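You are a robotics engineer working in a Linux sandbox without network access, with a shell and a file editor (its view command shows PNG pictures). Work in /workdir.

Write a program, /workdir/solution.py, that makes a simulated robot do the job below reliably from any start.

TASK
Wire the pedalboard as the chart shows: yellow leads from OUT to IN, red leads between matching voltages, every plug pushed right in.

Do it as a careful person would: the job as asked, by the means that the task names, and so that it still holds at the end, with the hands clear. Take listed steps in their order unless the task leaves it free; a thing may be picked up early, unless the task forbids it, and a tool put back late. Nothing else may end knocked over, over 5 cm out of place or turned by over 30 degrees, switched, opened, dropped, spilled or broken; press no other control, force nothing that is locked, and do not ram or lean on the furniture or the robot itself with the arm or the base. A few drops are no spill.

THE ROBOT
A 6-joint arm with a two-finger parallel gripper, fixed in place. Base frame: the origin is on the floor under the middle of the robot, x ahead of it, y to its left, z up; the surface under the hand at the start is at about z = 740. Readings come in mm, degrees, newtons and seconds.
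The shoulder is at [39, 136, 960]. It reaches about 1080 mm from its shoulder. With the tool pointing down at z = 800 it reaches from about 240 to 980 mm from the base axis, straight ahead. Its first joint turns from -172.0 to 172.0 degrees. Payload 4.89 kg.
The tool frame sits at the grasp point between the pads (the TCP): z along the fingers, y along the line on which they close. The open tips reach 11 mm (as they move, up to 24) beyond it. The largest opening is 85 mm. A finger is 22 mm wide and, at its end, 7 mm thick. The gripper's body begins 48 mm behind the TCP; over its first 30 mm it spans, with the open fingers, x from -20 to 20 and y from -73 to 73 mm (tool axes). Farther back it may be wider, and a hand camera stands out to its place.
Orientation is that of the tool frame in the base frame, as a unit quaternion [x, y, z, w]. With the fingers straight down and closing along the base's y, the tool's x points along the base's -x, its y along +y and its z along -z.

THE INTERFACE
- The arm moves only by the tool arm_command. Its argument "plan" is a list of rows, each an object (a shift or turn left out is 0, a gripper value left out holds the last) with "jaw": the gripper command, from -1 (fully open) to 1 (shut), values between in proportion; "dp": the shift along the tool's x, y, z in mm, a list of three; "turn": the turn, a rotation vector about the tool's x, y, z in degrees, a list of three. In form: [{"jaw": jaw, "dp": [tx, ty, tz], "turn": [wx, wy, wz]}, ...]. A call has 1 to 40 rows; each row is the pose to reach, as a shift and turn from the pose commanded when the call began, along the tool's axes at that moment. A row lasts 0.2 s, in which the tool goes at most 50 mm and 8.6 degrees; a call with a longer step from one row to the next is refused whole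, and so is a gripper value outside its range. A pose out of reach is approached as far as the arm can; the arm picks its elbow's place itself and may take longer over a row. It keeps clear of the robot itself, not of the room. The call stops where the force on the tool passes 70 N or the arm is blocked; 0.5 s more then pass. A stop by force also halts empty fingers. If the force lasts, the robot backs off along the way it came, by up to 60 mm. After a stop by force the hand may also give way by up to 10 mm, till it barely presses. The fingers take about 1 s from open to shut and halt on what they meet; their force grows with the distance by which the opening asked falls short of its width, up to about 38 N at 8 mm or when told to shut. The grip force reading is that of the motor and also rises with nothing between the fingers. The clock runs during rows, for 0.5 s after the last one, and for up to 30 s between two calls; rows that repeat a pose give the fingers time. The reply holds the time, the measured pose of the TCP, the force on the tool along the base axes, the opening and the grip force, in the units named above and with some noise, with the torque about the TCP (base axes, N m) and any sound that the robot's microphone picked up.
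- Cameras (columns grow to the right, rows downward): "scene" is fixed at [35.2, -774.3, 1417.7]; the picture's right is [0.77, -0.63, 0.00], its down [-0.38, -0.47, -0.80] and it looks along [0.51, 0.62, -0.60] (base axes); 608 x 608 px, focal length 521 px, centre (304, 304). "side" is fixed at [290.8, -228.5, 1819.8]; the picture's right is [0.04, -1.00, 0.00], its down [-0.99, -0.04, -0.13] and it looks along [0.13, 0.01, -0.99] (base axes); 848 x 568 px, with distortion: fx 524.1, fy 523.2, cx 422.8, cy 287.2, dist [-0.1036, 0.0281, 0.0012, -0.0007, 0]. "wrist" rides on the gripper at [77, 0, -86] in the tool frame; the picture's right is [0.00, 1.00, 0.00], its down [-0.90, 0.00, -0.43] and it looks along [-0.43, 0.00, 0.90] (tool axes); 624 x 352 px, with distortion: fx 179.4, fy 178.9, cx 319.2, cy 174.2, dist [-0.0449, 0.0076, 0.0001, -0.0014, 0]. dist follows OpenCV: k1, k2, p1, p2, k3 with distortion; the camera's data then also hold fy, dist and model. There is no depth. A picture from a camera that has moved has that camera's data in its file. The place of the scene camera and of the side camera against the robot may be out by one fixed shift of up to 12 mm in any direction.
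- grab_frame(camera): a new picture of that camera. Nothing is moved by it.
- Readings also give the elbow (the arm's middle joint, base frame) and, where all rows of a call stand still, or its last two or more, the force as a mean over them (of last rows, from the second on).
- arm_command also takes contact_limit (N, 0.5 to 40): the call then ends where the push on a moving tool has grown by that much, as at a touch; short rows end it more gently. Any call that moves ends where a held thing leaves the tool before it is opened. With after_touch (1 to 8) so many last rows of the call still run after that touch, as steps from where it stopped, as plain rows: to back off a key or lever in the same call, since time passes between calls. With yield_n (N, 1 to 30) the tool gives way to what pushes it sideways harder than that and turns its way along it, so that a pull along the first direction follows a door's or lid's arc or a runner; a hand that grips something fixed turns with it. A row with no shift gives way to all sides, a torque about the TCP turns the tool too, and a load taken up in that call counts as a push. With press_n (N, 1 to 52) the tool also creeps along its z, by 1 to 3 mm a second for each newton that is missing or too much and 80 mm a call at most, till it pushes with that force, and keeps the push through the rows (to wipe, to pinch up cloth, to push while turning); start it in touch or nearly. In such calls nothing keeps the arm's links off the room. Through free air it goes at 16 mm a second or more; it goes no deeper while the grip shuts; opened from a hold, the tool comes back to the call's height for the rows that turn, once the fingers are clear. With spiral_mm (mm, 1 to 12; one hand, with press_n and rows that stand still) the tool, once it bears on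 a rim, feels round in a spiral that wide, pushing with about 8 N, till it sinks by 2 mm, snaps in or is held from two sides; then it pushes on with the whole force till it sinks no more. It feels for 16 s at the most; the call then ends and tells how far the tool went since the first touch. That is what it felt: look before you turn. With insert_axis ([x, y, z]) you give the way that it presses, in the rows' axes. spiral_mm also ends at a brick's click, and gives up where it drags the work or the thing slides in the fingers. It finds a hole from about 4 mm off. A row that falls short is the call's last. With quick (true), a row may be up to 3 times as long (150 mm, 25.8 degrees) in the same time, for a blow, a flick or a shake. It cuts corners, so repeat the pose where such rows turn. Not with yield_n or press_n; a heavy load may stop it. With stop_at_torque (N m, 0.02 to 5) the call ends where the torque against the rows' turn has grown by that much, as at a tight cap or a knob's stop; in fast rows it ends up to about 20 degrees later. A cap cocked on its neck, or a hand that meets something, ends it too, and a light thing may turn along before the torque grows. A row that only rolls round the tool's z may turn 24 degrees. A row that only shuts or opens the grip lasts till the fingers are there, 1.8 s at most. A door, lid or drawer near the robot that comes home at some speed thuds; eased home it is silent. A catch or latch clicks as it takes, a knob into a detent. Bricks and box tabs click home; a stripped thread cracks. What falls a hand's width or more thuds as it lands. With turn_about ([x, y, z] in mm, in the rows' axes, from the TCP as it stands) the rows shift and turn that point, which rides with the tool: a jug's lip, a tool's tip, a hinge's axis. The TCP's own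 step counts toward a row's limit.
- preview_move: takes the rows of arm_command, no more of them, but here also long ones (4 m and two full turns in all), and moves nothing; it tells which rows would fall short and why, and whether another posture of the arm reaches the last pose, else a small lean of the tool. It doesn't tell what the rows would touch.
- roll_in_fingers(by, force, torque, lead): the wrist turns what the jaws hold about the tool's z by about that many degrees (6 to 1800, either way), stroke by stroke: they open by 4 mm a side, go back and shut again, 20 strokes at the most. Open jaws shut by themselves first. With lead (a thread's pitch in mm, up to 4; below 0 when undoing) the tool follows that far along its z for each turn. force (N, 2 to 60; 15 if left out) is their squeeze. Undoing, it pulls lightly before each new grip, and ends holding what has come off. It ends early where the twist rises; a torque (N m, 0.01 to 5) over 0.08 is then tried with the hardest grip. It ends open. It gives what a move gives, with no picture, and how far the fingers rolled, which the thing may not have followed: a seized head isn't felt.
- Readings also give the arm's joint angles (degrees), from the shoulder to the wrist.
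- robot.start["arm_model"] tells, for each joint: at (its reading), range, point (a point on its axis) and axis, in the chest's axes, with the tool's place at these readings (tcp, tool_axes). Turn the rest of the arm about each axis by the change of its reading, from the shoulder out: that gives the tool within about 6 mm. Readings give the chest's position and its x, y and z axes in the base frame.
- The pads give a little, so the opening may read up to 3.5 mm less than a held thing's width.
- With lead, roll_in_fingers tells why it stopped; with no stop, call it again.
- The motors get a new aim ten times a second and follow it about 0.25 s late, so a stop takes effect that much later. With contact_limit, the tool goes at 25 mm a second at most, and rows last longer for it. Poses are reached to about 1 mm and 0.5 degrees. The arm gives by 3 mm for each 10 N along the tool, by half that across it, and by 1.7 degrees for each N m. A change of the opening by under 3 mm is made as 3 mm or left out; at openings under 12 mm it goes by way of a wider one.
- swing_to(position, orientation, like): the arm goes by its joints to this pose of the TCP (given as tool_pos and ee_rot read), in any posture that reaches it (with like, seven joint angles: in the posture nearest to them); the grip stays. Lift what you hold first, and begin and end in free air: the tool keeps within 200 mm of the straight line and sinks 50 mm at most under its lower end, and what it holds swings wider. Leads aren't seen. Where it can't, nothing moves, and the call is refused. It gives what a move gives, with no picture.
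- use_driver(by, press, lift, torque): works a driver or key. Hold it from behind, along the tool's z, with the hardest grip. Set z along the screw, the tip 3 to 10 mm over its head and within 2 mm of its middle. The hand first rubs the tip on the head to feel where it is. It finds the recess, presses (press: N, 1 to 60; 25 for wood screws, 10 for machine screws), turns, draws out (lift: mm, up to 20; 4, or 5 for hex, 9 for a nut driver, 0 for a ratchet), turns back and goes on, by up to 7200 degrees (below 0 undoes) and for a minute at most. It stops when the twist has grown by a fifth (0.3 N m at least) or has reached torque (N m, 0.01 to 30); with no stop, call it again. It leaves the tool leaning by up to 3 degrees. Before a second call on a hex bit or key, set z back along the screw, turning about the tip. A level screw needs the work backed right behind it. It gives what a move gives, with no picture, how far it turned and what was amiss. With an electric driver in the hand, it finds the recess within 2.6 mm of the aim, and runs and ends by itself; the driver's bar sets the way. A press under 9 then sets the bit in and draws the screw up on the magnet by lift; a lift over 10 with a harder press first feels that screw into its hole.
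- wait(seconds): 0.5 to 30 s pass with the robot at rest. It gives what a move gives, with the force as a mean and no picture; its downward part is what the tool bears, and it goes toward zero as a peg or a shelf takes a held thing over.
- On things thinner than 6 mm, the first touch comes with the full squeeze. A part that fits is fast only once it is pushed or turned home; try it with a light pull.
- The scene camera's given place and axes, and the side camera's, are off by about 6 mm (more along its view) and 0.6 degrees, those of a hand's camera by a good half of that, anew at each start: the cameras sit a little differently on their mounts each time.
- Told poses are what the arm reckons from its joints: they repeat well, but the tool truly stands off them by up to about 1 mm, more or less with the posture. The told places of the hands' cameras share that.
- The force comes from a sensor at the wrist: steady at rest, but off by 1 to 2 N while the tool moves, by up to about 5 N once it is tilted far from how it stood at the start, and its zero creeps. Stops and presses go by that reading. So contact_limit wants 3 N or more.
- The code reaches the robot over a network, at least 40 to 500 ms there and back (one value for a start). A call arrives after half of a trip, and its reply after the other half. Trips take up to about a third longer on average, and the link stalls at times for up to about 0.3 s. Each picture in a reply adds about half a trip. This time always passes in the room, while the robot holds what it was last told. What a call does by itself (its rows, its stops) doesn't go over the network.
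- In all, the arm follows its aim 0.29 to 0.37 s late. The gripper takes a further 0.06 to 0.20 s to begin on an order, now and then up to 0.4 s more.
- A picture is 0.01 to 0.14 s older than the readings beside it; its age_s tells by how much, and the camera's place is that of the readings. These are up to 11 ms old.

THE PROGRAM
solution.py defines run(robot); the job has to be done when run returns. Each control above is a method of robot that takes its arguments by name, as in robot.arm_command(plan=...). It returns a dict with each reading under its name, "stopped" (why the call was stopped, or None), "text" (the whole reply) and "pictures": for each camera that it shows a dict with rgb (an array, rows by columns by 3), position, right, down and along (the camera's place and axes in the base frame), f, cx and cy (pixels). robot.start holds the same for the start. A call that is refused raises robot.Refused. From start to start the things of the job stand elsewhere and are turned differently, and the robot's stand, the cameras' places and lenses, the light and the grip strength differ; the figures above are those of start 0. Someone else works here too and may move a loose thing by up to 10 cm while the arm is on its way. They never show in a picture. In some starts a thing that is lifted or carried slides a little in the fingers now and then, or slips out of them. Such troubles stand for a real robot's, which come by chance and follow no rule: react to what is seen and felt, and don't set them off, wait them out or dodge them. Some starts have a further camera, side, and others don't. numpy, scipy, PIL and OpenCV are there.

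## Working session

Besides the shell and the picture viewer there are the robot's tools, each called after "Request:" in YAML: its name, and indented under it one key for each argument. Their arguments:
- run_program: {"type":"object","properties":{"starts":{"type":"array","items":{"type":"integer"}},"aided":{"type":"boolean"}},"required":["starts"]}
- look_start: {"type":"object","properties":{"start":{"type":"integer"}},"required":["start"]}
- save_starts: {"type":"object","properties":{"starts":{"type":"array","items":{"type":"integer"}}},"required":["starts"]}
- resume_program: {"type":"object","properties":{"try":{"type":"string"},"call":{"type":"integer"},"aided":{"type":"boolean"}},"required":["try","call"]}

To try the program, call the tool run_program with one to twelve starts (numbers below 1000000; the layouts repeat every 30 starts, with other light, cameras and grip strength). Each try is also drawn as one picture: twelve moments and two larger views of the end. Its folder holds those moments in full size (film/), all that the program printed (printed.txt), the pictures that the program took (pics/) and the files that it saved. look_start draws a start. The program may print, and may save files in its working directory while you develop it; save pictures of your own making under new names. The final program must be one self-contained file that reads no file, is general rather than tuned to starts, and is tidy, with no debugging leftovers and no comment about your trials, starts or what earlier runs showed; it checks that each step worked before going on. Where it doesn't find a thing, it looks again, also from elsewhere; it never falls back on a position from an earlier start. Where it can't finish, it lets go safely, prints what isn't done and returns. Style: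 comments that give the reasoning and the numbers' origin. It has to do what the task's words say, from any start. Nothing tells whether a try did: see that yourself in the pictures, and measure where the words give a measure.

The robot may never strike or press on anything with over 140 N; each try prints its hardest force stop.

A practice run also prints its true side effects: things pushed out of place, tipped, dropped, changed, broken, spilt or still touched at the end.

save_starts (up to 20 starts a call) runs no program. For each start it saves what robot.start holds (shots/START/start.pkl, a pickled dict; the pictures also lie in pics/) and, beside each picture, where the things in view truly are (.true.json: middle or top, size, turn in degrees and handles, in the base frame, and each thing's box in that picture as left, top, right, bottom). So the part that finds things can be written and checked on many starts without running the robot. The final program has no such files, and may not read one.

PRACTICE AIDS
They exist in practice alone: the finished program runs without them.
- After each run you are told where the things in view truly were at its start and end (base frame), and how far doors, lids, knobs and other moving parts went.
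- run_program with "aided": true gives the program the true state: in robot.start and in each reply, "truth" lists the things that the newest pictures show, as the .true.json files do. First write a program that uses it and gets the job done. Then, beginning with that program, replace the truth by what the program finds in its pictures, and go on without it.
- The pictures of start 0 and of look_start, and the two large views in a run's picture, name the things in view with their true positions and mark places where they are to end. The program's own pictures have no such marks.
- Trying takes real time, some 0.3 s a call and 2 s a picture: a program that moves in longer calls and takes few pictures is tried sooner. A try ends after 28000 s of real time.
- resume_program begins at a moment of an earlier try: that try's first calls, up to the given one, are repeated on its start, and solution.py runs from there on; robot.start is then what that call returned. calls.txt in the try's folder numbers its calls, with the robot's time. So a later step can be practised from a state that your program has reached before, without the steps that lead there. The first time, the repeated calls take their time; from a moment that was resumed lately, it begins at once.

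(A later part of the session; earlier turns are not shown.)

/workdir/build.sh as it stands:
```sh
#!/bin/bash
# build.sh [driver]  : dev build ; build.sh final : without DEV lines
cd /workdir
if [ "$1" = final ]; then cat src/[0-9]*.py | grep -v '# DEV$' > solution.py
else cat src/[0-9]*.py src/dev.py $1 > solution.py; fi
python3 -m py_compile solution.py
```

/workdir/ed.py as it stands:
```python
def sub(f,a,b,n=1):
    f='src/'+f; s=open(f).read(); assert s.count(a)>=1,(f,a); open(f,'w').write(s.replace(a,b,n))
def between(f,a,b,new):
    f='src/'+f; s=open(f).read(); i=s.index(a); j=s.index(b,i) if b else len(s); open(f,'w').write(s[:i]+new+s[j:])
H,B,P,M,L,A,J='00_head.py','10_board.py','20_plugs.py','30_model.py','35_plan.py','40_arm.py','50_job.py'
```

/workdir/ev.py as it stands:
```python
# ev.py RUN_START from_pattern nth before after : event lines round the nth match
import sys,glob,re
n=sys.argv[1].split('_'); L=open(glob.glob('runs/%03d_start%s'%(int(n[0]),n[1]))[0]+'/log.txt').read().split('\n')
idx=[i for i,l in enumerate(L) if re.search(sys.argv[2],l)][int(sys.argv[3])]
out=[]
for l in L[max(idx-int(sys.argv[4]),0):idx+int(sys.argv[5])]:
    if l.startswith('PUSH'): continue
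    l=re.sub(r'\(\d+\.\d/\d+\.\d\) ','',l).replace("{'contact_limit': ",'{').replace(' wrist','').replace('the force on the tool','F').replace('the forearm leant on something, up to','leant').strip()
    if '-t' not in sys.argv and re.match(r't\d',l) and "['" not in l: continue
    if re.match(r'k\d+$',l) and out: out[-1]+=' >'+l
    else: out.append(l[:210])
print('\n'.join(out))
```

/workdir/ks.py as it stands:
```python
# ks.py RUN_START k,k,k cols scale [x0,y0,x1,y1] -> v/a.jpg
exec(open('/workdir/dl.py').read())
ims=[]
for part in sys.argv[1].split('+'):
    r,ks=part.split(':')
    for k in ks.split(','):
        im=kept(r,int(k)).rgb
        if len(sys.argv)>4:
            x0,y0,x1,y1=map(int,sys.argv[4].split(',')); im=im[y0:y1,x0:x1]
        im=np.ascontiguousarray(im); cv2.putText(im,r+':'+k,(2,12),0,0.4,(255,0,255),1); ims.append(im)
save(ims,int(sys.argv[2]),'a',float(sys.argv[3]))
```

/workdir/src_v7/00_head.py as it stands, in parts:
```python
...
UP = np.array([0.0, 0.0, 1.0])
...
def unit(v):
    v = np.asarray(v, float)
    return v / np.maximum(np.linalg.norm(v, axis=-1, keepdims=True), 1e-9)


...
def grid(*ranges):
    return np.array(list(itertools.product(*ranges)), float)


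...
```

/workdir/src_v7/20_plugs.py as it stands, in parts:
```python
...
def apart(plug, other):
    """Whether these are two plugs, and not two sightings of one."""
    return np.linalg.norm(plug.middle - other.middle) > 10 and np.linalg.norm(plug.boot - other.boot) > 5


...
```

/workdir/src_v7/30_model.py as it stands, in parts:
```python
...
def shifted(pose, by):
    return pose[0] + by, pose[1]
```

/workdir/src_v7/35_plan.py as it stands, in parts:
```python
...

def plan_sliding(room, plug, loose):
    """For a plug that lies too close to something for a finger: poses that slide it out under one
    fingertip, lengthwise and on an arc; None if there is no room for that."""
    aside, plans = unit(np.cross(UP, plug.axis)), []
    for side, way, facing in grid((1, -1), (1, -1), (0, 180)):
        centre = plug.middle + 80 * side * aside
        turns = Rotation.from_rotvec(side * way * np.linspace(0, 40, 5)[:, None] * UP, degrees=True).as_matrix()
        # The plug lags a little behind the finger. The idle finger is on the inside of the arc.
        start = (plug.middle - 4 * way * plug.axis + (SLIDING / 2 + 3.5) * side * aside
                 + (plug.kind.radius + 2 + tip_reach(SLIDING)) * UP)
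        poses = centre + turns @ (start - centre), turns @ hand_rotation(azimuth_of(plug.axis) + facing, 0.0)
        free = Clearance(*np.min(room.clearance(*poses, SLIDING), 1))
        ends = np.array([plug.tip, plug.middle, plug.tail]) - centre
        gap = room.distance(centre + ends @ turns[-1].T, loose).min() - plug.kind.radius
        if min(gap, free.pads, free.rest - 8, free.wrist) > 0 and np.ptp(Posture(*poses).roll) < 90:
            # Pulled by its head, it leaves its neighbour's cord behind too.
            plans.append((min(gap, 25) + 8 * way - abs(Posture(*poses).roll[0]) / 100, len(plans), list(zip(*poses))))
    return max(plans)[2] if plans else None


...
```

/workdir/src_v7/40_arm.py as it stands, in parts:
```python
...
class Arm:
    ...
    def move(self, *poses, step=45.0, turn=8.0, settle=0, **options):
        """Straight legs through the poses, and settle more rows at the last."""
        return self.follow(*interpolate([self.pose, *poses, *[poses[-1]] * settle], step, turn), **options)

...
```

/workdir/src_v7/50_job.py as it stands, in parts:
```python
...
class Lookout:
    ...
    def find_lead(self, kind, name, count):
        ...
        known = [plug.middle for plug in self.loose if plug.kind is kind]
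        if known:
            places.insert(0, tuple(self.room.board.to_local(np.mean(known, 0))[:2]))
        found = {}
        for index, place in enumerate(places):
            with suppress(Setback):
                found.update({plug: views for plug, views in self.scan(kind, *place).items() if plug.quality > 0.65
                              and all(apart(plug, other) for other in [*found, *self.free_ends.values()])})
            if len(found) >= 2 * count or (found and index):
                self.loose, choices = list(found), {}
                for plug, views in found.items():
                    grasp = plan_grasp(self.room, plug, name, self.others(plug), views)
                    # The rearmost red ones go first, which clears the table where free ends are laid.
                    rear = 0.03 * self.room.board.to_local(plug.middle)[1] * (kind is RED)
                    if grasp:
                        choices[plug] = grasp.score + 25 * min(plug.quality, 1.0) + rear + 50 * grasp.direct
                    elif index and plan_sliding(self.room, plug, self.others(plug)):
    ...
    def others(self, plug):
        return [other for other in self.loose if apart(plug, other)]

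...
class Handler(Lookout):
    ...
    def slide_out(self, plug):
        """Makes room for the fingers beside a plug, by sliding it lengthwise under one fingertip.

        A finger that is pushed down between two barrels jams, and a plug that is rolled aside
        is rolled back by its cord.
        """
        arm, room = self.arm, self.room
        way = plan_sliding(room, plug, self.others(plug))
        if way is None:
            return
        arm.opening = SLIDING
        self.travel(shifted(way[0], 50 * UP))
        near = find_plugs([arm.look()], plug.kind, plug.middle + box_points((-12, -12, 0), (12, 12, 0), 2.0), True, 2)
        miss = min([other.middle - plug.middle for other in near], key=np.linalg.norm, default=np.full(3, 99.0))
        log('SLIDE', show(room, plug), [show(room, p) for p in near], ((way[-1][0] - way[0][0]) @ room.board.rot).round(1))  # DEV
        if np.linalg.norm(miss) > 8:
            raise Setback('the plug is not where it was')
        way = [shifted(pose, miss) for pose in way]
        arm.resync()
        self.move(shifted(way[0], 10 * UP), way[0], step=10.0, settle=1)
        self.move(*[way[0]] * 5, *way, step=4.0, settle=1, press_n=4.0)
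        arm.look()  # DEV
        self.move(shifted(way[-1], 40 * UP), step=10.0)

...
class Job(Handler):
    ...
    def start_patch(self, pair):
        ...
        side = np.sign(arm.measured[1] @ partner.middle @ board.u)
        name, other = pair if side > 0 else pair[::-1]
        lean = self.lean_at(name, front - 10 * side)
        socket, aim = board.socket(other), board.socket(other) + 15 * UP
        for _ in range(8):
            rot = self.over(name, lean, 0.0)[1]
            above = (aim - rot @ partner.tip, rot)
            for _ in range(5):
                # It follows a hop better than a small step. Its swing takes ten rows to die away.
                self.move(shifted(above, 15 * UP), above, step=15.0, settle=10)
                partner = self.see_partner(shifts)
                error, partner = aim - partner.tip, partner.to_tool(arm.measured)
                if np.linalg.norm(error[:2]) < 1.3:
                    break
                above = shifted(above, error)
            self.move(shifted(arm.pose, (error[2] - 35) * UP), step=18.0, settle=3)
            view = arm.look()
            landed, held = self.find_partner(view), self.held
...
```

```bash
cd /workdir && python3 - <<'EOF'
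from ed import *
sub(J,"""                # It follows a hop better than a small step. Its swing takes ten rows to die away.
                self.move(shifted(above, 15 * UP), above, step=15.0, settle=10)""","""                # It follows a hop better than a small step. Its swing takes ten rows to die away.
                self.move(shifted(above, 40 * UP), above, step=21.0, settle=10)""")
sub(J,"""            if len(found) >= 2 * count or (found and index):""","""            if len(found) >= 2 * count or (found and index > bool(known)):""")
sub(J,"""        way = plan_sliding(room, plug, self.others(plug))
        if way is None:""","""        way = plan_sliding(room, plug, self.others(plug), not all(apart(plug, end) for end in self.free_ends.values()))
        if way is None:""")
sub(L,"""def plan_sliding(room, plug, loose):
    \"\"\"For a plug that lies too close to something for a finger: poses that slide it out under one
    fingertip, lengthwise and on an arc; None if there is no room for that.\"\"\"
    aside, plans = unit(np.cross(UP, plug.axis)), []
    for side, way, facing in grid((1, -1), (1, -1), (0, 180)):""","""def plan_sliding(room, plug, loose, tied=False):
    \"\"\"For a plug that lies too close to something for a finger: poses that slide it out under one
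    fingertip, lengthwise and on an arc; None if there is no room for that. One that is tied to a
    socket by its cord can only go tail first.\"\"\"
    aside, plans = unit(np.cross(UP, plug.axis)), []
    for side, way, facing in grid((1, -1), (-1,) if tied else (1, -1), (0, 180)):""")
EOF
grep -nE '^(LAY|PUT|GRASP|STANDING [A-Z0-9 ]*(DC|V) )|k0[0-9][05] ' runs/031_start68/log.txt | sed -n '18,75p' | cut -c1-70 | awk '{printf "%s | ", $0} END {print ""}'
```

```text
378:GRASP 21.6 [185. -36.   0.] 36.0 True  | 395:   k075 wrist | 426:GRASP 10.7 [90. 48.  0.] 42.0 True  | 431:   k080 wrist | 470:   k085 wrist | 476:GRASP 21.6 [185. -36.   0.] 36.0 True  | 514:   k090 wrist | 525:GRASP 8.3 [248.  42.  -0.] 48.0 True  | 529:LAY (-330 67 -59.5 az92 el0 q1.00) | 546:   k095 wrist | 547:STANDING 18V 0 -0.125 -0.6 1.05  | 558:GRASP 5.4 [107.  36.   0.] 54.0 True  | 584:STANDING DRIVE DC 0 -0.375 -0.0 1.05  | 599:GRASP 10.1 [270.  54.  -0.] 36.0 True  | 603:LAY (-131 295 -59.5 az25 el0 q1.00) | 623:STANDING 15V 0 0.125 -0.1 0.97  | 636:GRASP 5.3 [21. 32.  0.] 58.0 True  | 663:STANDING TREMOLO DC 0 -4.375 -0.2 0.96  | 678:STANDING TREMOLO DC 0 -0.125 0.0 0.99  | 693:GRASP 10.1 [251.  54.  -0.] 36.0 True  | 697:LAY (-384 83 -59.5 az70 el0 q1.00) | 717:STANDING ECHO DC 0 0.125 0.3 1.02  | 728:GRASP 6.9 [79. 48.  0.] 42.0 True  | 755:STANDING 12V 0 -4.125 -0.2 1.0  | 772:STANDING 12V 0 0.625 -0.5 1.04  | 785:GRASP 4.7 [53. 18.  0.] 108.0 False  | 792:PUT (-320 135 -58.4 az300 el-0 q1.00) | 807:GRASP 7.2 [268.  35.  -0.] 55.0 False  | 814:PUT (-319 45 -58.5 az300 el-0 q1.00) | 826:GRASP 10.0 [282.  54.  -0.] 36.0 True  | 830:LAY (-11 295 -59.5 az25 el0 q1.00) | 848:STANDING 9V 0 0.125 -0.2 0.98  | 861:GRASP 4.5 [32. 32.  0.] 58.0 True  | 888:STANDING FUZZ DC 0 -4.125 -0.9 0.84  |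 903:STANDING FUZZ DC 0 -0.375 -0.8 0.72  | 915:STANDING TREMOLO DC 0 0.875 7.2 0.58  | 916:STANDING ECHO DC 0 -0.375 0.4 0.74  | 926:STANDING DRIVE DC 0 -0.875 0.5 0.69  | 927:STANDING TREMOLO DC 0 -0.625 -0.7 0.48  | 928:STANDING FUZZ DC 0 -0.125 -3.0 -0.18  | 936:STANDING 15V 0 -0.625 0.2 0.63  | 942:STANDING 18V 0 -0.875 0.2 0.63  | 953:STANDING 15V 0 -0.375 0.1 0.69  | 959:STANDING 18V 0 -0.125 0.0 0.61  | 960:STANDING 9V 0 -0.875 -1.0 0.37  | 968:STANDING FUZZ DC 0 -0.125 -0.3 0.32  | 
```

```bash
cd /workdir && ./build.sh d_none.py
```

```text
(no output)
```

Request:
run_program:
  starts: [1200,1203,1206,1207,1209,1210,1212,1213,1215,1216]

```text
start 1200: the program ran to its end; ended at 1094 s after 482 calls; force stops 0; side effects: none; picture: runs/033_start1200/film.png
truly, at the start (base frame, mm): yellow patch lead middle [476.0, -523.0, 744.0]; yellow patch plug middle [455.0, -442.0, 747.0], turned 20.0 degrees; yellow patch plug middle [497.0, -442.0, 747.0], turned 163.0 degrees; yellow patch lead middle [595.0, -546.0, 744.0]; yellow patch plug middle [546.0, -479.0, 747.0], turned 41.0 degrees; yellow patch plug middle [585.0, -463.0, 747.0], turned -176.0 degrees; yellow patch lead middle [654.0, -468.0, 744.0]; yellow patch plug middle [663.0, -386.0, 747.0], turned -1.0 degrees; yellow patch plug middle [702.0, -401.0, 747.0], turned 142.0 degrees; red power lead middle [350.0, 242.0, 742.0]; red power plug middle [368.0, 147.0, 746.0], turned -160.0 degrees; red power plug middle [406.0, 164.0, 746.0], turned -159.0 degrees; red power lead middle [429.0, 192.0, 742.0]; red power plug middle [431.0, 95.0, 746.0], turned 20.0 degrees; red power plug middle [471.0, 107.0, 746.0], turned -169.0 degrees; red power lead middle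 [601.0, 236.0, 742.0]
truly, at the end (base frame, mm): yellow patch lead middle [524.0, -169.0, 892.0]; yellow patch plug middle [520.0, -190.0, 812.0], turned -7.0 degrees; yellow patch plug middle [520.0, -144.0, 811.0], turned -10.0 degrees; yellow patch lead middle [523.0, -271.0, 891.0]; yellow patch plug middle [519.0, -295.0, 811.0], turned 9.0 degrees; yellow patch plug middle [519.0, -250.0, 811.0], turned 7.0 degrees; yellow patch lead middle [520.0, -64.0, 888.0]; yellow patch plug middle [520.0, -84.0, 811.0], turned -5.0 degrees; yellow patch plug middle [521.0, -39.0, 811.0], turned -7.0 degrees; red power lead middle [547.0, -245.0, 851.0]; red power plug middle [519.0, -325.0, 821.0], turned 168.0 degrees; red power plug middle [596.0, -258.0, 819.0], turned -97.0 degrees; red power lead middle [578.0, -97.0, 870.0]; red power plug middle [597.0, -198.0, 819.0], turned -129.0 degrees; red power plug middle [521.0, -10.0, 819.0], turned -175.0 degrees; red power lead middle [576.0, -74.0, 845.0]
All seven leads are plugged in.

start 1203: the program ran to its end; ended at 991 s after 468 calls; force stops 0; side effects: none; picture: runs/033_start1203/film.png
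truly, at the start (base frame, mm): yellow patch lead middle [592.0, -375.0, 744.0]; yellow patch plug middle [563.0, -297.0, 747.0], turned 25.0 degrees; yellow patch plug middle [605.0, -293.0, 747.0], turned 169.0 degrees; yellow patch lead middle [702.0, -498.0, 744.0]; yellow patch plug middle [685.0, -417.0, 747.0], turned 17.0 degrees; yellow patch plug middle [727.0, -419.0, 747.0], turned 160.0 degrees; yellow patch lead middle [819.0, -516.0, 744.0]; yellow patch plug middle [788.0, -439.0, 747.0], turned 27.0 degrees; yellow patch plug middle [830.0, -433.0, 747.0], turned 170.0 degrees; red power lead middle [566.0, 233.0, 742.0]; red power plug middle [515.0, 151.0, 746.0], turned -7.0 degrees; red power plug middle [555.0, 137.0, 746.0], turned 147.0 degrees; red power lead middle [662.0, 301.0, 742.0]; red power plug middle [619.0, 215.0, 746.0], turned -5.0 degrees; red power plug middle [660.0, 205.0, 746.0], turned 156.0 degrees; red power lead middle [717.0, 284.0, 742.0]
truly, at the end (base frame, mm): yellow patch lead middle [764.0, -1.0, 891.0]; yellow patch plug middle [760.0, -23.0, 811.0], turned -6.0 degrees; yellow patch plug middle [760.0, 22.0, 811.0], turned -11.0 degrees; yellow patch lead middle [764.0, -106.0, 891.0]; yellow patch plug middle [760.0, -129.0, 811.0], turned 8.0 degrees; yellow patch plug middle [760.0, -83.0, 811.0], turned 5.0 degrees; yellow patch lead middle [765.0, -204.0, 890.0]; yellow patch plug middle [760.0, -234.0, 811.0], turned 10.0 degrees; yellow patch plug middle [760.0, -189.0, 811.0], turned 6.0 degrees; red power lead middle [801.0, -252.0, 817.0]; red power plug middle [761.0, -264.0, 819.0], turned -169.0 degrees; red power plug middle [837.0, -196.0, 819.0], turned 101.0 degrees; red power lead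 middle [814.0, -33.0, 869.0]; red power plug middle [837.0, -136.0, 819.0], turned -128.0 degrees; red power plug middle [760.0, 51.0, 820.0], turned -172.0 degrees; red power lead middle [793.0, -11.0, 858.0]
All seven leads are plugged in.

start 1206: the program ran to its end; ended at 1224 s after 589 calls; force stops 0; side effects: none; picture: runs/033_start1206/film.png
truly, at the start (base frame, mm): yellow patch lead middle [584.0, -602.0, 744.0]; yellow patch plug middle [594.0, -519.0, 747.0], turned -2.0 degrees; yellow patch plug middle [633.0, -535.0, 747.0], turned 141.0 degrees; yellow patch lead middle [729.0, -598.0, 744.0]; yellow patch plug middle [695.0, -523.0, 747.0], turned 29.0 degrees; yellow patch plug middle [737.0, -516.0, 747.0], turned 172.0 degrees; yellow patch lead middle [793.0, -616.0, 744.0]; yellow patch plug middle [778.0, -534.0, 747.0], turned 16.0 degrees; yellow patch plug middle [820.0, -537.0, 747.0], turned 159.0 degrees; red power lead middle [532.0, 181.0, 742.0]; red power plug middle [543.0, 85.0, 746.0], turned 31.0 degrees; red power plug middle [582.0, 98.0, 746.0], turned -175.0 degrees; red power lead middle [635.0, 189.0, 742.0]; red power plug middle [628.0, 93.0, 746.0], turned 20.0 degrees; red power plug middle [669.0, 99.0, 746.0], turned 175.0 degrees; red power lead middle [740.0, 178.0, 742.0]
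truly, at the end (base frame, mm): yellow patch lead middle [685.0, -97.0, 890.0]; yellow patch plug middle [678.0, -118.0, 811.0], turned -1.0 degrees; yellow patch plug middle [686.0, -74.0, 811.0], turned -5.0 degrees; yellow patch lead middle [651.0, -302.0, 891.0]; yellow patch plug middle [640.0, -326.0, 811.0], turned -8.0 degrees; yellow patch plug middle [648.0, -282.0, 811.0], turned -12.0 degrees; yellow patch lead middle [666.0, -202.0, 891.0]; yellow patch plug middle [659.0, -223.0, 811.0], turned -18.0 degrees; yellow patch plug middle [667.0, -177.0, 811.0], turned -24.0 degrees; red power lead middle [675.0, -349.0, 817.0]; red power plug middle [635.0, -356.0, 819.0], turned 173.0 degrees; red power plug middle [723.0, -303.0, 820.0], turned 83.0 degrees; red power lead middle [728.0, -139.0, 868.0]; red power plug middle [734.0, -243.0, 819.0], turned -132.0 degrees; red power plug middle [692.0, -45.0, 820.0], turned 180.0 degrees; red power lead middle [734.0, -124.0, 834.0]
All seven leads are plugged in.

start 1207: the program ran to its end; ended at 1079 s after 515 calls; force stops 0; side effects: none; picture: runs/033_start1207/film.png
truly, at the start (base frame, mm): yellow patch lead middle [484.0, -527.0, 747.0]; yellow patch plug middle [524.0, -461.0, 750.0], turned -59.0 degrees; yellow patch plug middle [549.0, -489.0, 747.0], turned -63.0 degrees; yellow patch lead middle [630.0, -535.0, 744.0]; yellow patch plug middle [628.0, -453.0, 747.0], turned -7.0 degrees; yellow patch plug middle [665.0, -459.0, 747.0], turned 158.0 degrees; yellow patch lead middle [751.0, -537.0, 744.0]; yellow patch plug middle [723.0, -459.0, 747.0], turned 25.0 degrees; yellow patch plug middle [765.0, -455.0, 747.0], turned 168.0 degrees; red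 power lead middle [485.0, 212.0, 742.0]; red power plug middle [486.0, 115.0, 746.0], turned 25.0 degrees; red power plug middle [526.0, 125.0, 746.0], turned 179.0 degrees; red power lead middle [598.0, 248.0, 742.0]; red power plug middle [565.0, 157.0, 746.0], turned 5.0 degrees; red power plug middle [606.0, 152.0, 746.0], turned 159.0 degrees; red power lead middle [663.0, 197.0, 742.0]
truly, at the end (base frame, mm): yellow patch lead middle [612.0, -163.0, 891.0]; yellow patch plug middle [615.0, -141.0, 811.0], turned 179.0 degrees; yellow patch plug middle [615.0, -187.0, 811.0], turned 179.0 degrees; yellow patch lead middle [617.0, -58.0, 886.0]; yellow patch plug middle [614.0, -81.0, 811.0], turned 11.0 degrees; yellow patch plug middle [614.0, -36.0, 811.0], turned 7.0 degrees; yellow patch lead middle [618.0, -267.0, 890.0]; yellow patch plug middle [617.0, -292.0, 811.0], turned 9.0 degrees; yellow patch plug middle [616.0, -247.0, 811.0], turned 7.0 degrees; red power lead middle [644.0, -240.0, 856.0]; red power plug middle [617.0, -322.0, 819.0], turned 170.0 degrees; red power plug middle [693.0, -253.0, 819.0], turned -98.0 degrees; red power lead middle [666.0, -93.0, 879.0]; red power plug middle [693.0, -193.0, 819.0], turned -127.0 degrees; red power plug middle [613.0, -6.0, 820.0], turned -172.0 degrees; red power lead middle [647.0, -83.0, 894.0]
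TREMOLO IN the lead's other plug is not in sight
All seven leads are plugged in.

start 1209: the program ran to its end; ended at 925 s after 462 calls; force stops 0; side effects: none; picture: runs/033_start1209/film.png
truly, at the start (base frame, mm): yellow patch lead middle [422.0, -536.0, 744.0]; yellow patch plug middle [439.0, -455.0, 747.0], turned -6.0 degrees; yellow patch plug middle [477.0, -473.0, 747.0], turned 137.0 degrees; yellow patch lead middle [600.0, -528.0, 744.0]; yellow patch plug middle [591.0, -445.0, 747.0], turned 12.0 degrees; yellow patch plug middle [633.0, -451.0, 747.0], turned 155.0 degrees; yellow patch lead middle [705.0, -516.0, 744.0]; yellow patch plug middle [696.0, -434.0, 747.0], turned 12.0 degrees; yellow patch plug middle [737.0, -440.0, 747.0], turned 155.0 degrees; red power lead middle [421.0, 162.0, 742.0]; red power plug middle [427.0, 66.0, 746.0], turned 28.0 degrees; red power plug middle [467.0, 78.0, 746.0], turned -177.0 degrees; red power lead middle [570.0, 229.0, 743.0]; red power plug middle [517.0, 146.0, 746.0], turned 159.0 degrees; red power plug middle [556.0, 135.0, 746.0], turned 159.0 degrees; red power lead middle [620.0, 225.0, 743.0]
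truly, at the end (base frame, mm): yellow patch lead middle [636.0, -40.0, 891.0]; yellow patch plug middle [632.0, -62.0, 811.0], turned -7.0 degrees; yellow patch plug middle [633.0, -17.0, 811.0], turned -9.0 degrees; yellow patch lead middle [631.0, -143.0, 891.0]; yellow patch plug middle [630.0, -168.0, 812.0], turned 11.0 degrees; yellow patch plug middle [631.0, -122.0, 811.0], turned 5.0 degrees; yellow patch lead middle [628.0, -248.0, 889.0]; yellow patch plug middle [628.0, -273.0, 811.0], turned 10.0 degrees; yellow patch plug middle [629.0, -228.0, 811.0], turned 7.0 degrees; red power lead middle [658.0, -222.0, 851.0]; red power plug middle [628.0, -303.0, 819.0], turned 179.0 degrees; red power plug middle [706.0, -236.0, 819.0], turned -104.0 degrees; red power lead middle [685.0, -74.0, 877.0]; red power plug middle [707.0, -176.0, 820.0], turned -133.0 degrees; red power plug middle [633.0, 13.0, 820.0], turned -176.0 degrees; red power lead middle [692.0, -60.0, 836.0]
All seven leads are plugged in.

start 1210: the program ran to its end; ended at 1040 s after 500 calls; force stops 0; side effects: none; picture: runs/033_start1210/film.png
truly, at the start (base frame, mm): yellow patch lead middle [375.0, -591.0, 744.0]; yellow patch plug middle [372.0, -508.0, 747.0], turned 8.0 degrees; yellow patch plug middle [413.0, -517.0, 747.0], turned 151.0 degrees; yellow patch lead middle [556.0, -584.0, 744.0]; yellow patch plug middle [521.0, -510.0, 747.0], turned 31.0 degrees; yellow patch plug middle [562.0, -502.0, 747.0], turned 174.0 degrees; yellow patch lead middle [681.0, -599.0, 744.0]; yellow patch plug middle [642.0, -526.0, 747.0], turned 33.0 degrees; yellow patch plug middle [683.0, -516.0, 747.0], turned 177.0 degrees; red power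 lead middle [409.0, 194.0, 742.0]; red power plug middle [384.0, 101.0, 746.0], turned 10.0 degrees; red power plug middle [426.0, 99.0, 746.0], turned 164.0 degrees; red power lead middle [501.0, 205.0, 742.0]; red power plug middle [476.0, 112.0, 746.0], turned 9.0 degrees; red power plug middle [518.0, 110.0, 746.0], turned 164.0 degrees; red power lead middle [571.0, 183.0, 742.0]
truly, at the end (base frame, mm): yellow patch lead middle [551.0, -212.0, 891.0]; yellow patch plug middle [550.0, -234.0, 811.0], turned 1.0 degrees; yellow patch plug middle [545.0, -188.0, 811.0], turned -1.0 degrees; yellow patch lead middle [542.0, -104.0, 891.0]; yellow patch plug middle [538.0, -128.0, 811.0], turned 17.0 degrees; yellow patch plug middle [533.0, -83.0, 811.0], turned 13.0 degrees; yellow patch lead middle [563.0, -314.0, 892.0]; yellow patch plug middle [561.0, -338.0, 812.0], turned 15.0 degrees; yellow patch plug middle [556.0, -293.0, 811.0], turned 12.0 degrees; red power lead middle [583.0, -285.0, 853.0]; red power plug middle [564.0, -368.0, 819.0], turned 166.0 degrees; red power plug middle [633.0, -292.0, 819.0], turned -94.0 degrees; red power lead middle [588.0, -136.0, 881.0]; red power plug middle [627.0, -232.0, 819.0], turned -118.0 degrees; red power plug middle [530.0, -54.0, 819.0], turned -169.0 degrees; red power lead middle [575.0, -123.0, 892.0]
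All seven leads are plugged in.

start 1212: the program ran to its end; ended at 1197 s after 534 calls; force stops 0; side effects: none; picture: runs/033_start1212/film.png
truly, at the start (base frame, mm): yellow patch lead middle [537.0, -463.0, 744.0]; yellow patch plug middle [507.0, -386.0, 747.0], turned 26.0 degrees; yellow patch plug middle [549.0, -381.0, 747.0], turned 169.0 degrees; yellow patch lead middle [661.0, -593.0, 744.0]; yellow patch plug middle [618.0, -522.0, 747.0], turned 36.0 degrees; yellow patch plug middle [659.0, -510.0, 747.0], turned 179.0 degrees; yellow patch lead middle [763.0, -575.0, 744.0]; yellow patch plug middle [772.0, -492.0, 747.0], turned -1.0 degrees; yellow patch plug middle [811.0, -508.0, 747.0], turned 142.0 degrees; red power lead middle [508.0, 100.0, 742.0]; red power plug middle [500.0, 4.0, 746.0], turned 20.0 degrees; red power plug middle [541.0, 10.0, 746.0], turned 168.0 degrees; red power lead middle [605.0, 161.0, 745.0]; red power plug middle [555.0, 82.0, 746.0], turned 163.0 degrees; red power plug middle [596.0, 63.0, 746.0], turned 165.0 degrees; red power lead middle [632.0, 156.0, 743.0]
truly, at the end (base frame, mm): yellow patch lead middle [711.0, -101.0, 891.0]; yellow patch plug middle [705.0, -123.0, 811.0], turned -5.0 degrees; yellow patch plug middle [705.0, -78.0, 811.0], turned -10.0 degrees; yellow patch lead middle [706.0, -309.0, 890.0]; yellow patch plug middle [702.0, -334.0, 811.0], turned -1.0 degrees; yellow patch plug middle [702.0, -289.0, 811.0], turned 3.0 degrees; yellow patch lead middle [708.0, -205.0, 892.0]; yellow patch plug middle [703.0, -229.0, 811.0], turned 10.0 degrees; yellow patch plug middle [704.0, -183.0, 813.0], turned 6.0 degrees; red power lead middle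 [731.0, -283.0, 853.0]; red power plug middle [702.0, -364.0, 819.0], turned 168.0 degrees; red power plug middle [779.0, -297.0, 819.0], turned -99.0 degrees; red power lead middle [763.0, -134.0, 867.0]; red power plug middle [780.0, -237.0, 819.0], turned -134.0 degrees; red power plug middle [705.0, -48.0, 819.0], turned -177.0 degrees; red power lead middle [741.0, -113.0, 875.0]
All seven leads are plugged in.

start 1213: the program ran to its end; ended at 1503 s after 721 calls; force stops 0; side effects: none; picture: runs/033_start1213/film.png
truly, at the start (base frame, mm): yellow patch lead middle [585.0, -593.0, 745.0]; yellow patch plug middle [531.0, -530.0, 747.0], turned 28.0 degrees; yellow patch plug middle [566.0, -513.0, 747.0], turned 2.0 degrees; yellow patch lead middle [633.0, -584.0, 747.0]; yellow patch plug middle [636.0, -502.0, 747.0], turned -17.0 degrees; yellow patch plug middle [676.0, -512.0, 747.0], turned -26.0 degrees; yellow patch lead middle [735.0, -584.0, 744.0]; yellow patch plug middle [721.0, -502.0, 747.0], turned 15.0 degrees; yellow patch plug middle [763.0, -505.0, 747.0], turned 158.0 degrees; red power lead middle [503.0, 212.0, 742.0]; red power plug middle [467.0, 122.0, 746.0], turned 3.0 degrees; red power plug middle [509.0, 115.0, 746.0], turned 157.0 degrees; red power lead middle [566.0, 171.0, 742.0]; red power plug middle [567.0, 74.0, 746.0], turned 25.0 degrees; red power plug middle [608.0, 84.0, 746.0], turned 179.0 degrees; red power lead middle [665.0, 188.0, 742.0]
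truly, at the end (base frame, mm): yellow patch lead middle [600.0, -477.0, 747.0]; yellow patch plug middle [620.0, -558.0, 747.0], turned -159.0 degrees; yellow patch plug middle [639.0, -546.0, 747.0], turned -164.0 degrees; yellow patch lead middle [657.0, -81.0, 888.0]; yellow patch plug middle [644.0, -105.0, 811.0], turned 23.0 degrees; yellow patch plug middle [641.0, -60.0, 811.0], turned 17.0 degrees; yellow patch lead middle [652.0, -187.0, 891.0]; yellow patch plug middle [650.0, -211.0, 811.0], turned 13.0 degrees; yellow patch plug middle [647.0, -165.0, 811.0], turned 8.0 degrees; red power lead middle [693.0, -329.0, 816.0]; red power plug middle [657.0, -345.0, 819.0], turned -158.0 degrees; red power plug middle [730.0, -273.0, 819.0], turned 104.0 degrees; red power lead middle [704.0, -112.0, 867.0]; red power plug middle [727.0, -213.0, 819.0], turned -127.0 degrees; red power plug middle [640.0, -30.0, 820.0], turned -172.0 degrees; red power lead middle [682.0, -98.0, 880.0]
DRIVE IN the lead's other plug is not in sight
DRIVE IN something is in the way
DRIVE IN there was no room to take the plug
DRIVE IN there was no room to take the plug
DRIVE IN there was no room to take the plug
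DRIVE IN there was no room to take the plug
DRIVE IN there was no room to take the plug
DRIVE IN there was no room to take the plug
DRIVE IN there was no room to take the plug
DRIVE IN there was no room to take the plug
DRIVE IN there was no room to take the plug
DRIVE IN there was no room to take the plug
Not done: the lead between DRIVE IN and FUZZ OUT.

start 1215: the program ran to its end; ended at 1032 s after 500 calls; force stops 0; side effects: none; picture: runs/033_start1215/film.png
truly, at the start (base frame, mm): yellow patch lead middle [615.0, -585.0, 744.0]; yellow patch plug middle [572.0, -514.0, 747.0], turned 37.0 degrees; yellow patch plug middle [612.0, -502.0, 747.0], turned -180.0 degrees; yellow patch lead middle [715.0, -619.0, 744.0]; yellow patch plug middle [693.0, -538.0, 747.0], turned 20.0 degrees; yellow patch plug middle [735.0, -538.0, 747.0], turned 163.0 degrees; yellow patch lead middle [814.0, -611.0, 744.0]; yellow patch plug middle [801.0, -529.0, 747.0], turned 14.0 degrees; yellow patch plug middle [843.0, -533.0, 747.0], turned 157.0 degrees; red power lead middle [527.0, 160.0, 742.0]; red power plug middle [526.0, 64.0, 746.0], turned 23.0 degrees; red power plug middle [567.0, 72.0, 746.0], turned 178.0 degrees; red power lead middle [658.0, 207.0, 742.0]; red power plug middle [619.0, 119.0, 746.0], turned 1.0 degrees; red power plug middle [660.0, 111.0, 746.0], turned 155.0 degrees; red power lead middle [724.0, 173.0, 742.0]
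truly, at the end (base frame, mm): yellow patch lead middle [715.0, -105.0, 890.0]; yellow patch plug middle [707.0, -129.0, 811.0], turned 8.0 degrees; yellow patch plug middle [706.0, -85.0, 811.0], turned 6.0 degrees; yellow patch lead middle [714.0, -316.0, 888.0]; yellow patch plug middle [715.0, -340.0, 811.0], turned 5.0 degrees; yellow patch plug middle [713.0, -295.0, 811.0], turned 3.0 degrees; yellow patch lead middle [714.0, -214.0, 891.0]; yellow patch plug middle [711.0, -235.0, 811.0], turned -4.0 degrees; yellow patch plug middle [709.0, -189.0, 811.0], turned -8.0 degrees; red power lead middle [749.0, -292.0, 882.0]; red power plug middle [716.0, -371.0, 819.0], turned -176.0 degrees; red power plug middle [790.0, -300.0, 819.0], turned -98.0 degrees; red power lead middle [761.0, -139.0, 878.0]; red power plug middle [788.0, -239.0, 819.0], turned -120.0 degrees; red power plug middle [705.0, -55.0, 820.0], turned -179.0 degrees; red power lead middle [745.0, -128.0, 889.0]
All seven leads are plugged in.

start 1216: the program ran to its end; ended at 1366 s after 688 calls; force stops 0; side effects: none; picture: runs/033_start1216/film.png
truly, at the start (base frame, mm): yellow patch lead middle [604.0, -448.0, 744.0]; yellow patch plug middle [553.0, -383.0, 747.0], turned 43.0 degrees; yellow patch plug middle [592.0, -366.0, 747.0], turned -174.0 degrees; yellow patch lead middle [711.0, -460.0, 744.0]; yellow patch plug middle [679.0, -383.0, 747.0], turned 29.0 degrees; yellow patch plug middle [720.0, -377.0, 747.0], turned 172.0 degrees; yellow patch lead middle [833.0, -449.0, 744.0]; yellow patch plug middle [776.0, -389.0, 747.0], turned 49.0 degrees; yellow patch plug middle [813.0, -368.0, 747.0], turned -168.0 degrees; red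 power lead middle [649.0, 385.0, 742.0]; red power plug middle [646.0, 288.0, 746.0], turned 17.0 degrees; red power plug middle [688.0, 297.0, 746.0], turned 175.0 degrees; red power lead middle [657.0, 301.0, 743.0]; red power plug middle [635.0, 210.0, 746.0], turned 1.0 degrees; red power plug middle [676.0, 205.0, 746.0], turned 168.0 degrees; red power lead middle [803.0, 220.0, 742.0]
truly, at the end (base frame, mm): yellow patch lead middle [678.0, 46.0, 891.0]; yellow patch plug middle [672.0, 22.0, 811.0], turned 7.0 degrees; yellow patch plug middle [675.0, 67.0, 811.0], turned 4.0 degrees; yellow patch lead middle [670.0, -60.0, 892.0]; yellow patch plug middle [665.0, -83.0, 812.0], turned 8.0 degrees; yellow patch plug middle [668.0, -37.0, 811.0], turned 3.0 degrees; yellow patch lead middle [663.0, -165.0, 891.0]; yellow patch plug middle [657.0, -188.0, 811.0], turned 6.0 degrees; yellow patch plug middle [660.0, -143.0, 811.0], turned 2.0 degrees; red power lead middle [725.0, 10.0, 859.0]; red power plug middle [741.0, -96.0, 819.0], turned -137.0 degrees; red power plug middle [677.0, 97.0, 819.0], turned -173.0 degrees; red power lead middle [717.0, 29.0, 882.0]; red power plug middle [670.0, -7.0, 819.0], turned -84.0 degrees; red power plug middle [745.0, -36.0, 820.0], turned -100.0 degrees; red power lead middle [698.0, -17.0, 874.0]
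18V the plug is not home in 18V
18V the lead has come out again
18V there was no room to take the plug
18V there was no room to take the plug
18V there was no room to take the plug
18V there was no room to take the plug
All seven leads are plugged in.
```

```bash
cd /workdir; python3 ev.py 33_1213 '^SETBACK' 0 14 40 | cut -c1-200
```

```text
k053
FIT 2 (380 -179 -58.1 az85 el5 q1.01) >k054
FIT 3 (380 -180 -58.0 az85 el5 q1.02)
GRASP 8.8 [88. 40.  0.] 55.0 True >k055
HOLD 0.125
NO PARTNER (74 25 157.2 az90 el-59 q0.00)
SETBACK ('DRIVE IN', 'FUZZ OUT') the lead's other plug is not in sight >k056
PUT (321 -0 -56.7 az0 el0 q1.00) >k057 >k058
BOARD AT [-0.1  0.6  0. ] 0.05 23 [ 4.1 -3.3  0. ] >k059
SCAN yellow 373 -64 ['(366 -30 -58.5 az295 el0 q0.96)', '(320 -1 -58.5 az359 el0 q0.95)'] >k060
FIT 2 (366 -30 -59.0 az297 el2 q1.01) >k061
FIT 3 (366 -30 -59.0 az296 el1 q1.02)
GRASP 6.2 [118.  18.   0.] 108.0 False
SETBACK ('DRIVE IN', 'FUZZ OUT') something is in the way >k062
RESYNC [-0.3  0.5  0. ]
```

```bash
cd /workdir && python3 ev.py 33_1207 '^SETBACK' 0 10 22 | cut -c1-200; echo; python3 ev.py 33_1216 '^SETBACK' 0 24 30 | cut -c1-200
```

```text
k023
FIT 3 (305 -99 -57.4 az67 el5 q0.96)
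GRASP -0.6 [68. 40.  0.] 55.0 True >k024
HOLD 0.625
NO PARTNER (-34 27 155.1 az90 el-53 q0.00)
SETBACK ('TREMOLO IN', 'DRIVE OUT') the lead's other plug is not in sight >k025
PUT (380 0 -57.3 az30 el0 q1.00) >k026 >k027
BOARD AT [-0.   0.4  0. ] 0.06 23 [ 5.3 -5.7  0. ] >k028
SCAN yellow 330 43 ['(303 147 -58.5 az94 el0 q1.02)', '(306 105 -58.5 az94 el0 q1.01)', '(425 1 -58.5 az329 el0 q0.91)', '(381 -1 -58.5 az28 el0 q0.79)'] >k029
FIT 2 (426 -1 -59.4 az326 el1 q0.96)

PROBE -2.5 0 0.1 [ 0.8  2.3 -1.5] [-2.8  0.1 10.7] >k073
HOLD -0.125
PROBE 2.5 0 0.5 [-0.6 -2.5 -1.9] [-2.  -0.3  9.9] >k074
HOLD 0.375 >k075
STANDING 18V 0 -11.375 -7.0 1.04
PRESS 0.0 >k076
SETBACK ('18V', 'DRIVE DC') the plug is not home in 18V >k077 >k078 >k079 >k080
SETBACK ('18V', 'DRIVE DC') the lead has come out again >k081 >k082 >k083
BOARD AT [0.8 1.1 0. ] -0.17 3 [3.2 6.9 0. ] >k084
SCAN red -262 64 ['(-194 143 -59.5 az303 el0 q1.05)', '(-217 182 -59.5 az301 el0 q1.05)', '(-264 -10 -59.5 az266 el0 q1.02)', '(-267 -52 -59.5 az266 el0 q1.02)', '(-357 -7 -59.5 az284 el0 q0.92)', '(-
SCAN red -340 -40 ['(-266 -52 -59.5 az266 el0 q1.04)', '(-193 143 -59.5 az304 el0 q1.03)', '(-263 -11 -59.5 az266 el0 q1.00)', '(-346 -46 -59.5 az286 el0 q0.92)', '(-355 -6 -59.5 az284 el0 q0.86)'] >k
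SCAN red -340 130 ['(-218 182 -59.5 az301 el0 q1.05)', '(-266 -52 -59.5 az267 el0 q1.04)', '(-264 -10 -59.5 az267 el0 q1.04)', '(-345 -46 -59.5 az284 el0 q0.92)', '(-357 -6 -59.5 az285 el0 q0.90)', '(
FIT 2 (-218 182 -58.8 az302 el4 q1.02)
```

```bash
cd /workdir && python3 ks.py 33_1213:53,54,55,56,59,61,62,65+33_1207:23,24,25,28 3 1.0; grep -nE '^(SCAN yellow|SLIDE|FIT|GRASP)' runs/033_start1213/log.txt | sed -n '14,30p' | cut -c1-190
```

```text
(1408, 1872, 3)
253:GRASP 21.6 [183. -36.   0.] 36.0 True 
292:SCAN yellow 356 -92 ['(330 -85 -58.5 az117 el0 q1.00)', '(351 -98 -58.5 az170 el0 q0.95)']
295:FIT 2 (351 -98 -57.3 az170 el6 q0.89)
299:FIT 3 (351 -99 -57.1 az169 el5 q0.91)
300:GRASP 3.5 [-8. 30. -0.] 125.0 False 
313:SCAN yellow 355 -133 ['(425 -129 -58.5 az12 el0 q1.01)', '(380 -180 -58.5 az86 el0 q0.97)']
316:FIT 2 (380 -179 -58.1 az85 el5 q1.01)
319:FIT 3 (380 -180 -58.0 az85 el5 q1.02)
320:GRASP 8.8 [88. 40.  0.] 55.0 True 
344:SCAN yellow 373 -64 ['(366 -30 -58.5 az295 el0 q0.96)', '(320 -1 -58.5 az359 el0 q0.95)']
347:FIT 2 (366 -30 -59.0 az297 el2 q1.01)
350:FIT 3 (366 -30 -59.0 az296 el1 q1.02)
351:GRASP 6.2 [118.  18.   0.] 108.0 False 
376:SCAN yellow 320 -1 ['(438 -56 -58.5 az357 el0 q0.89)', '(454 -54 -58.5 az7 el0 q0.87)']
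379:SCAN yellow 340 -40 ['(438 -56 -58.5 az357 el0 q0.88)', '(454 -54 -58.5 az7 el0 q0.86)']
382:SLIDE (438 -56 -58.5 az357 el0 q0.89) ['(438 -54 -58.5 az357 el0 q0.89)', '(454 -51 -58.5 az7 el0 q0.89)'] [ 10.1 -42.3   0. ]
398:SCAN yellow 446 -55 ['(453 -101 -58.5 az27 el0 q0.86)', '(464 -89 -58.5 az45 el0 q0.85)']
```

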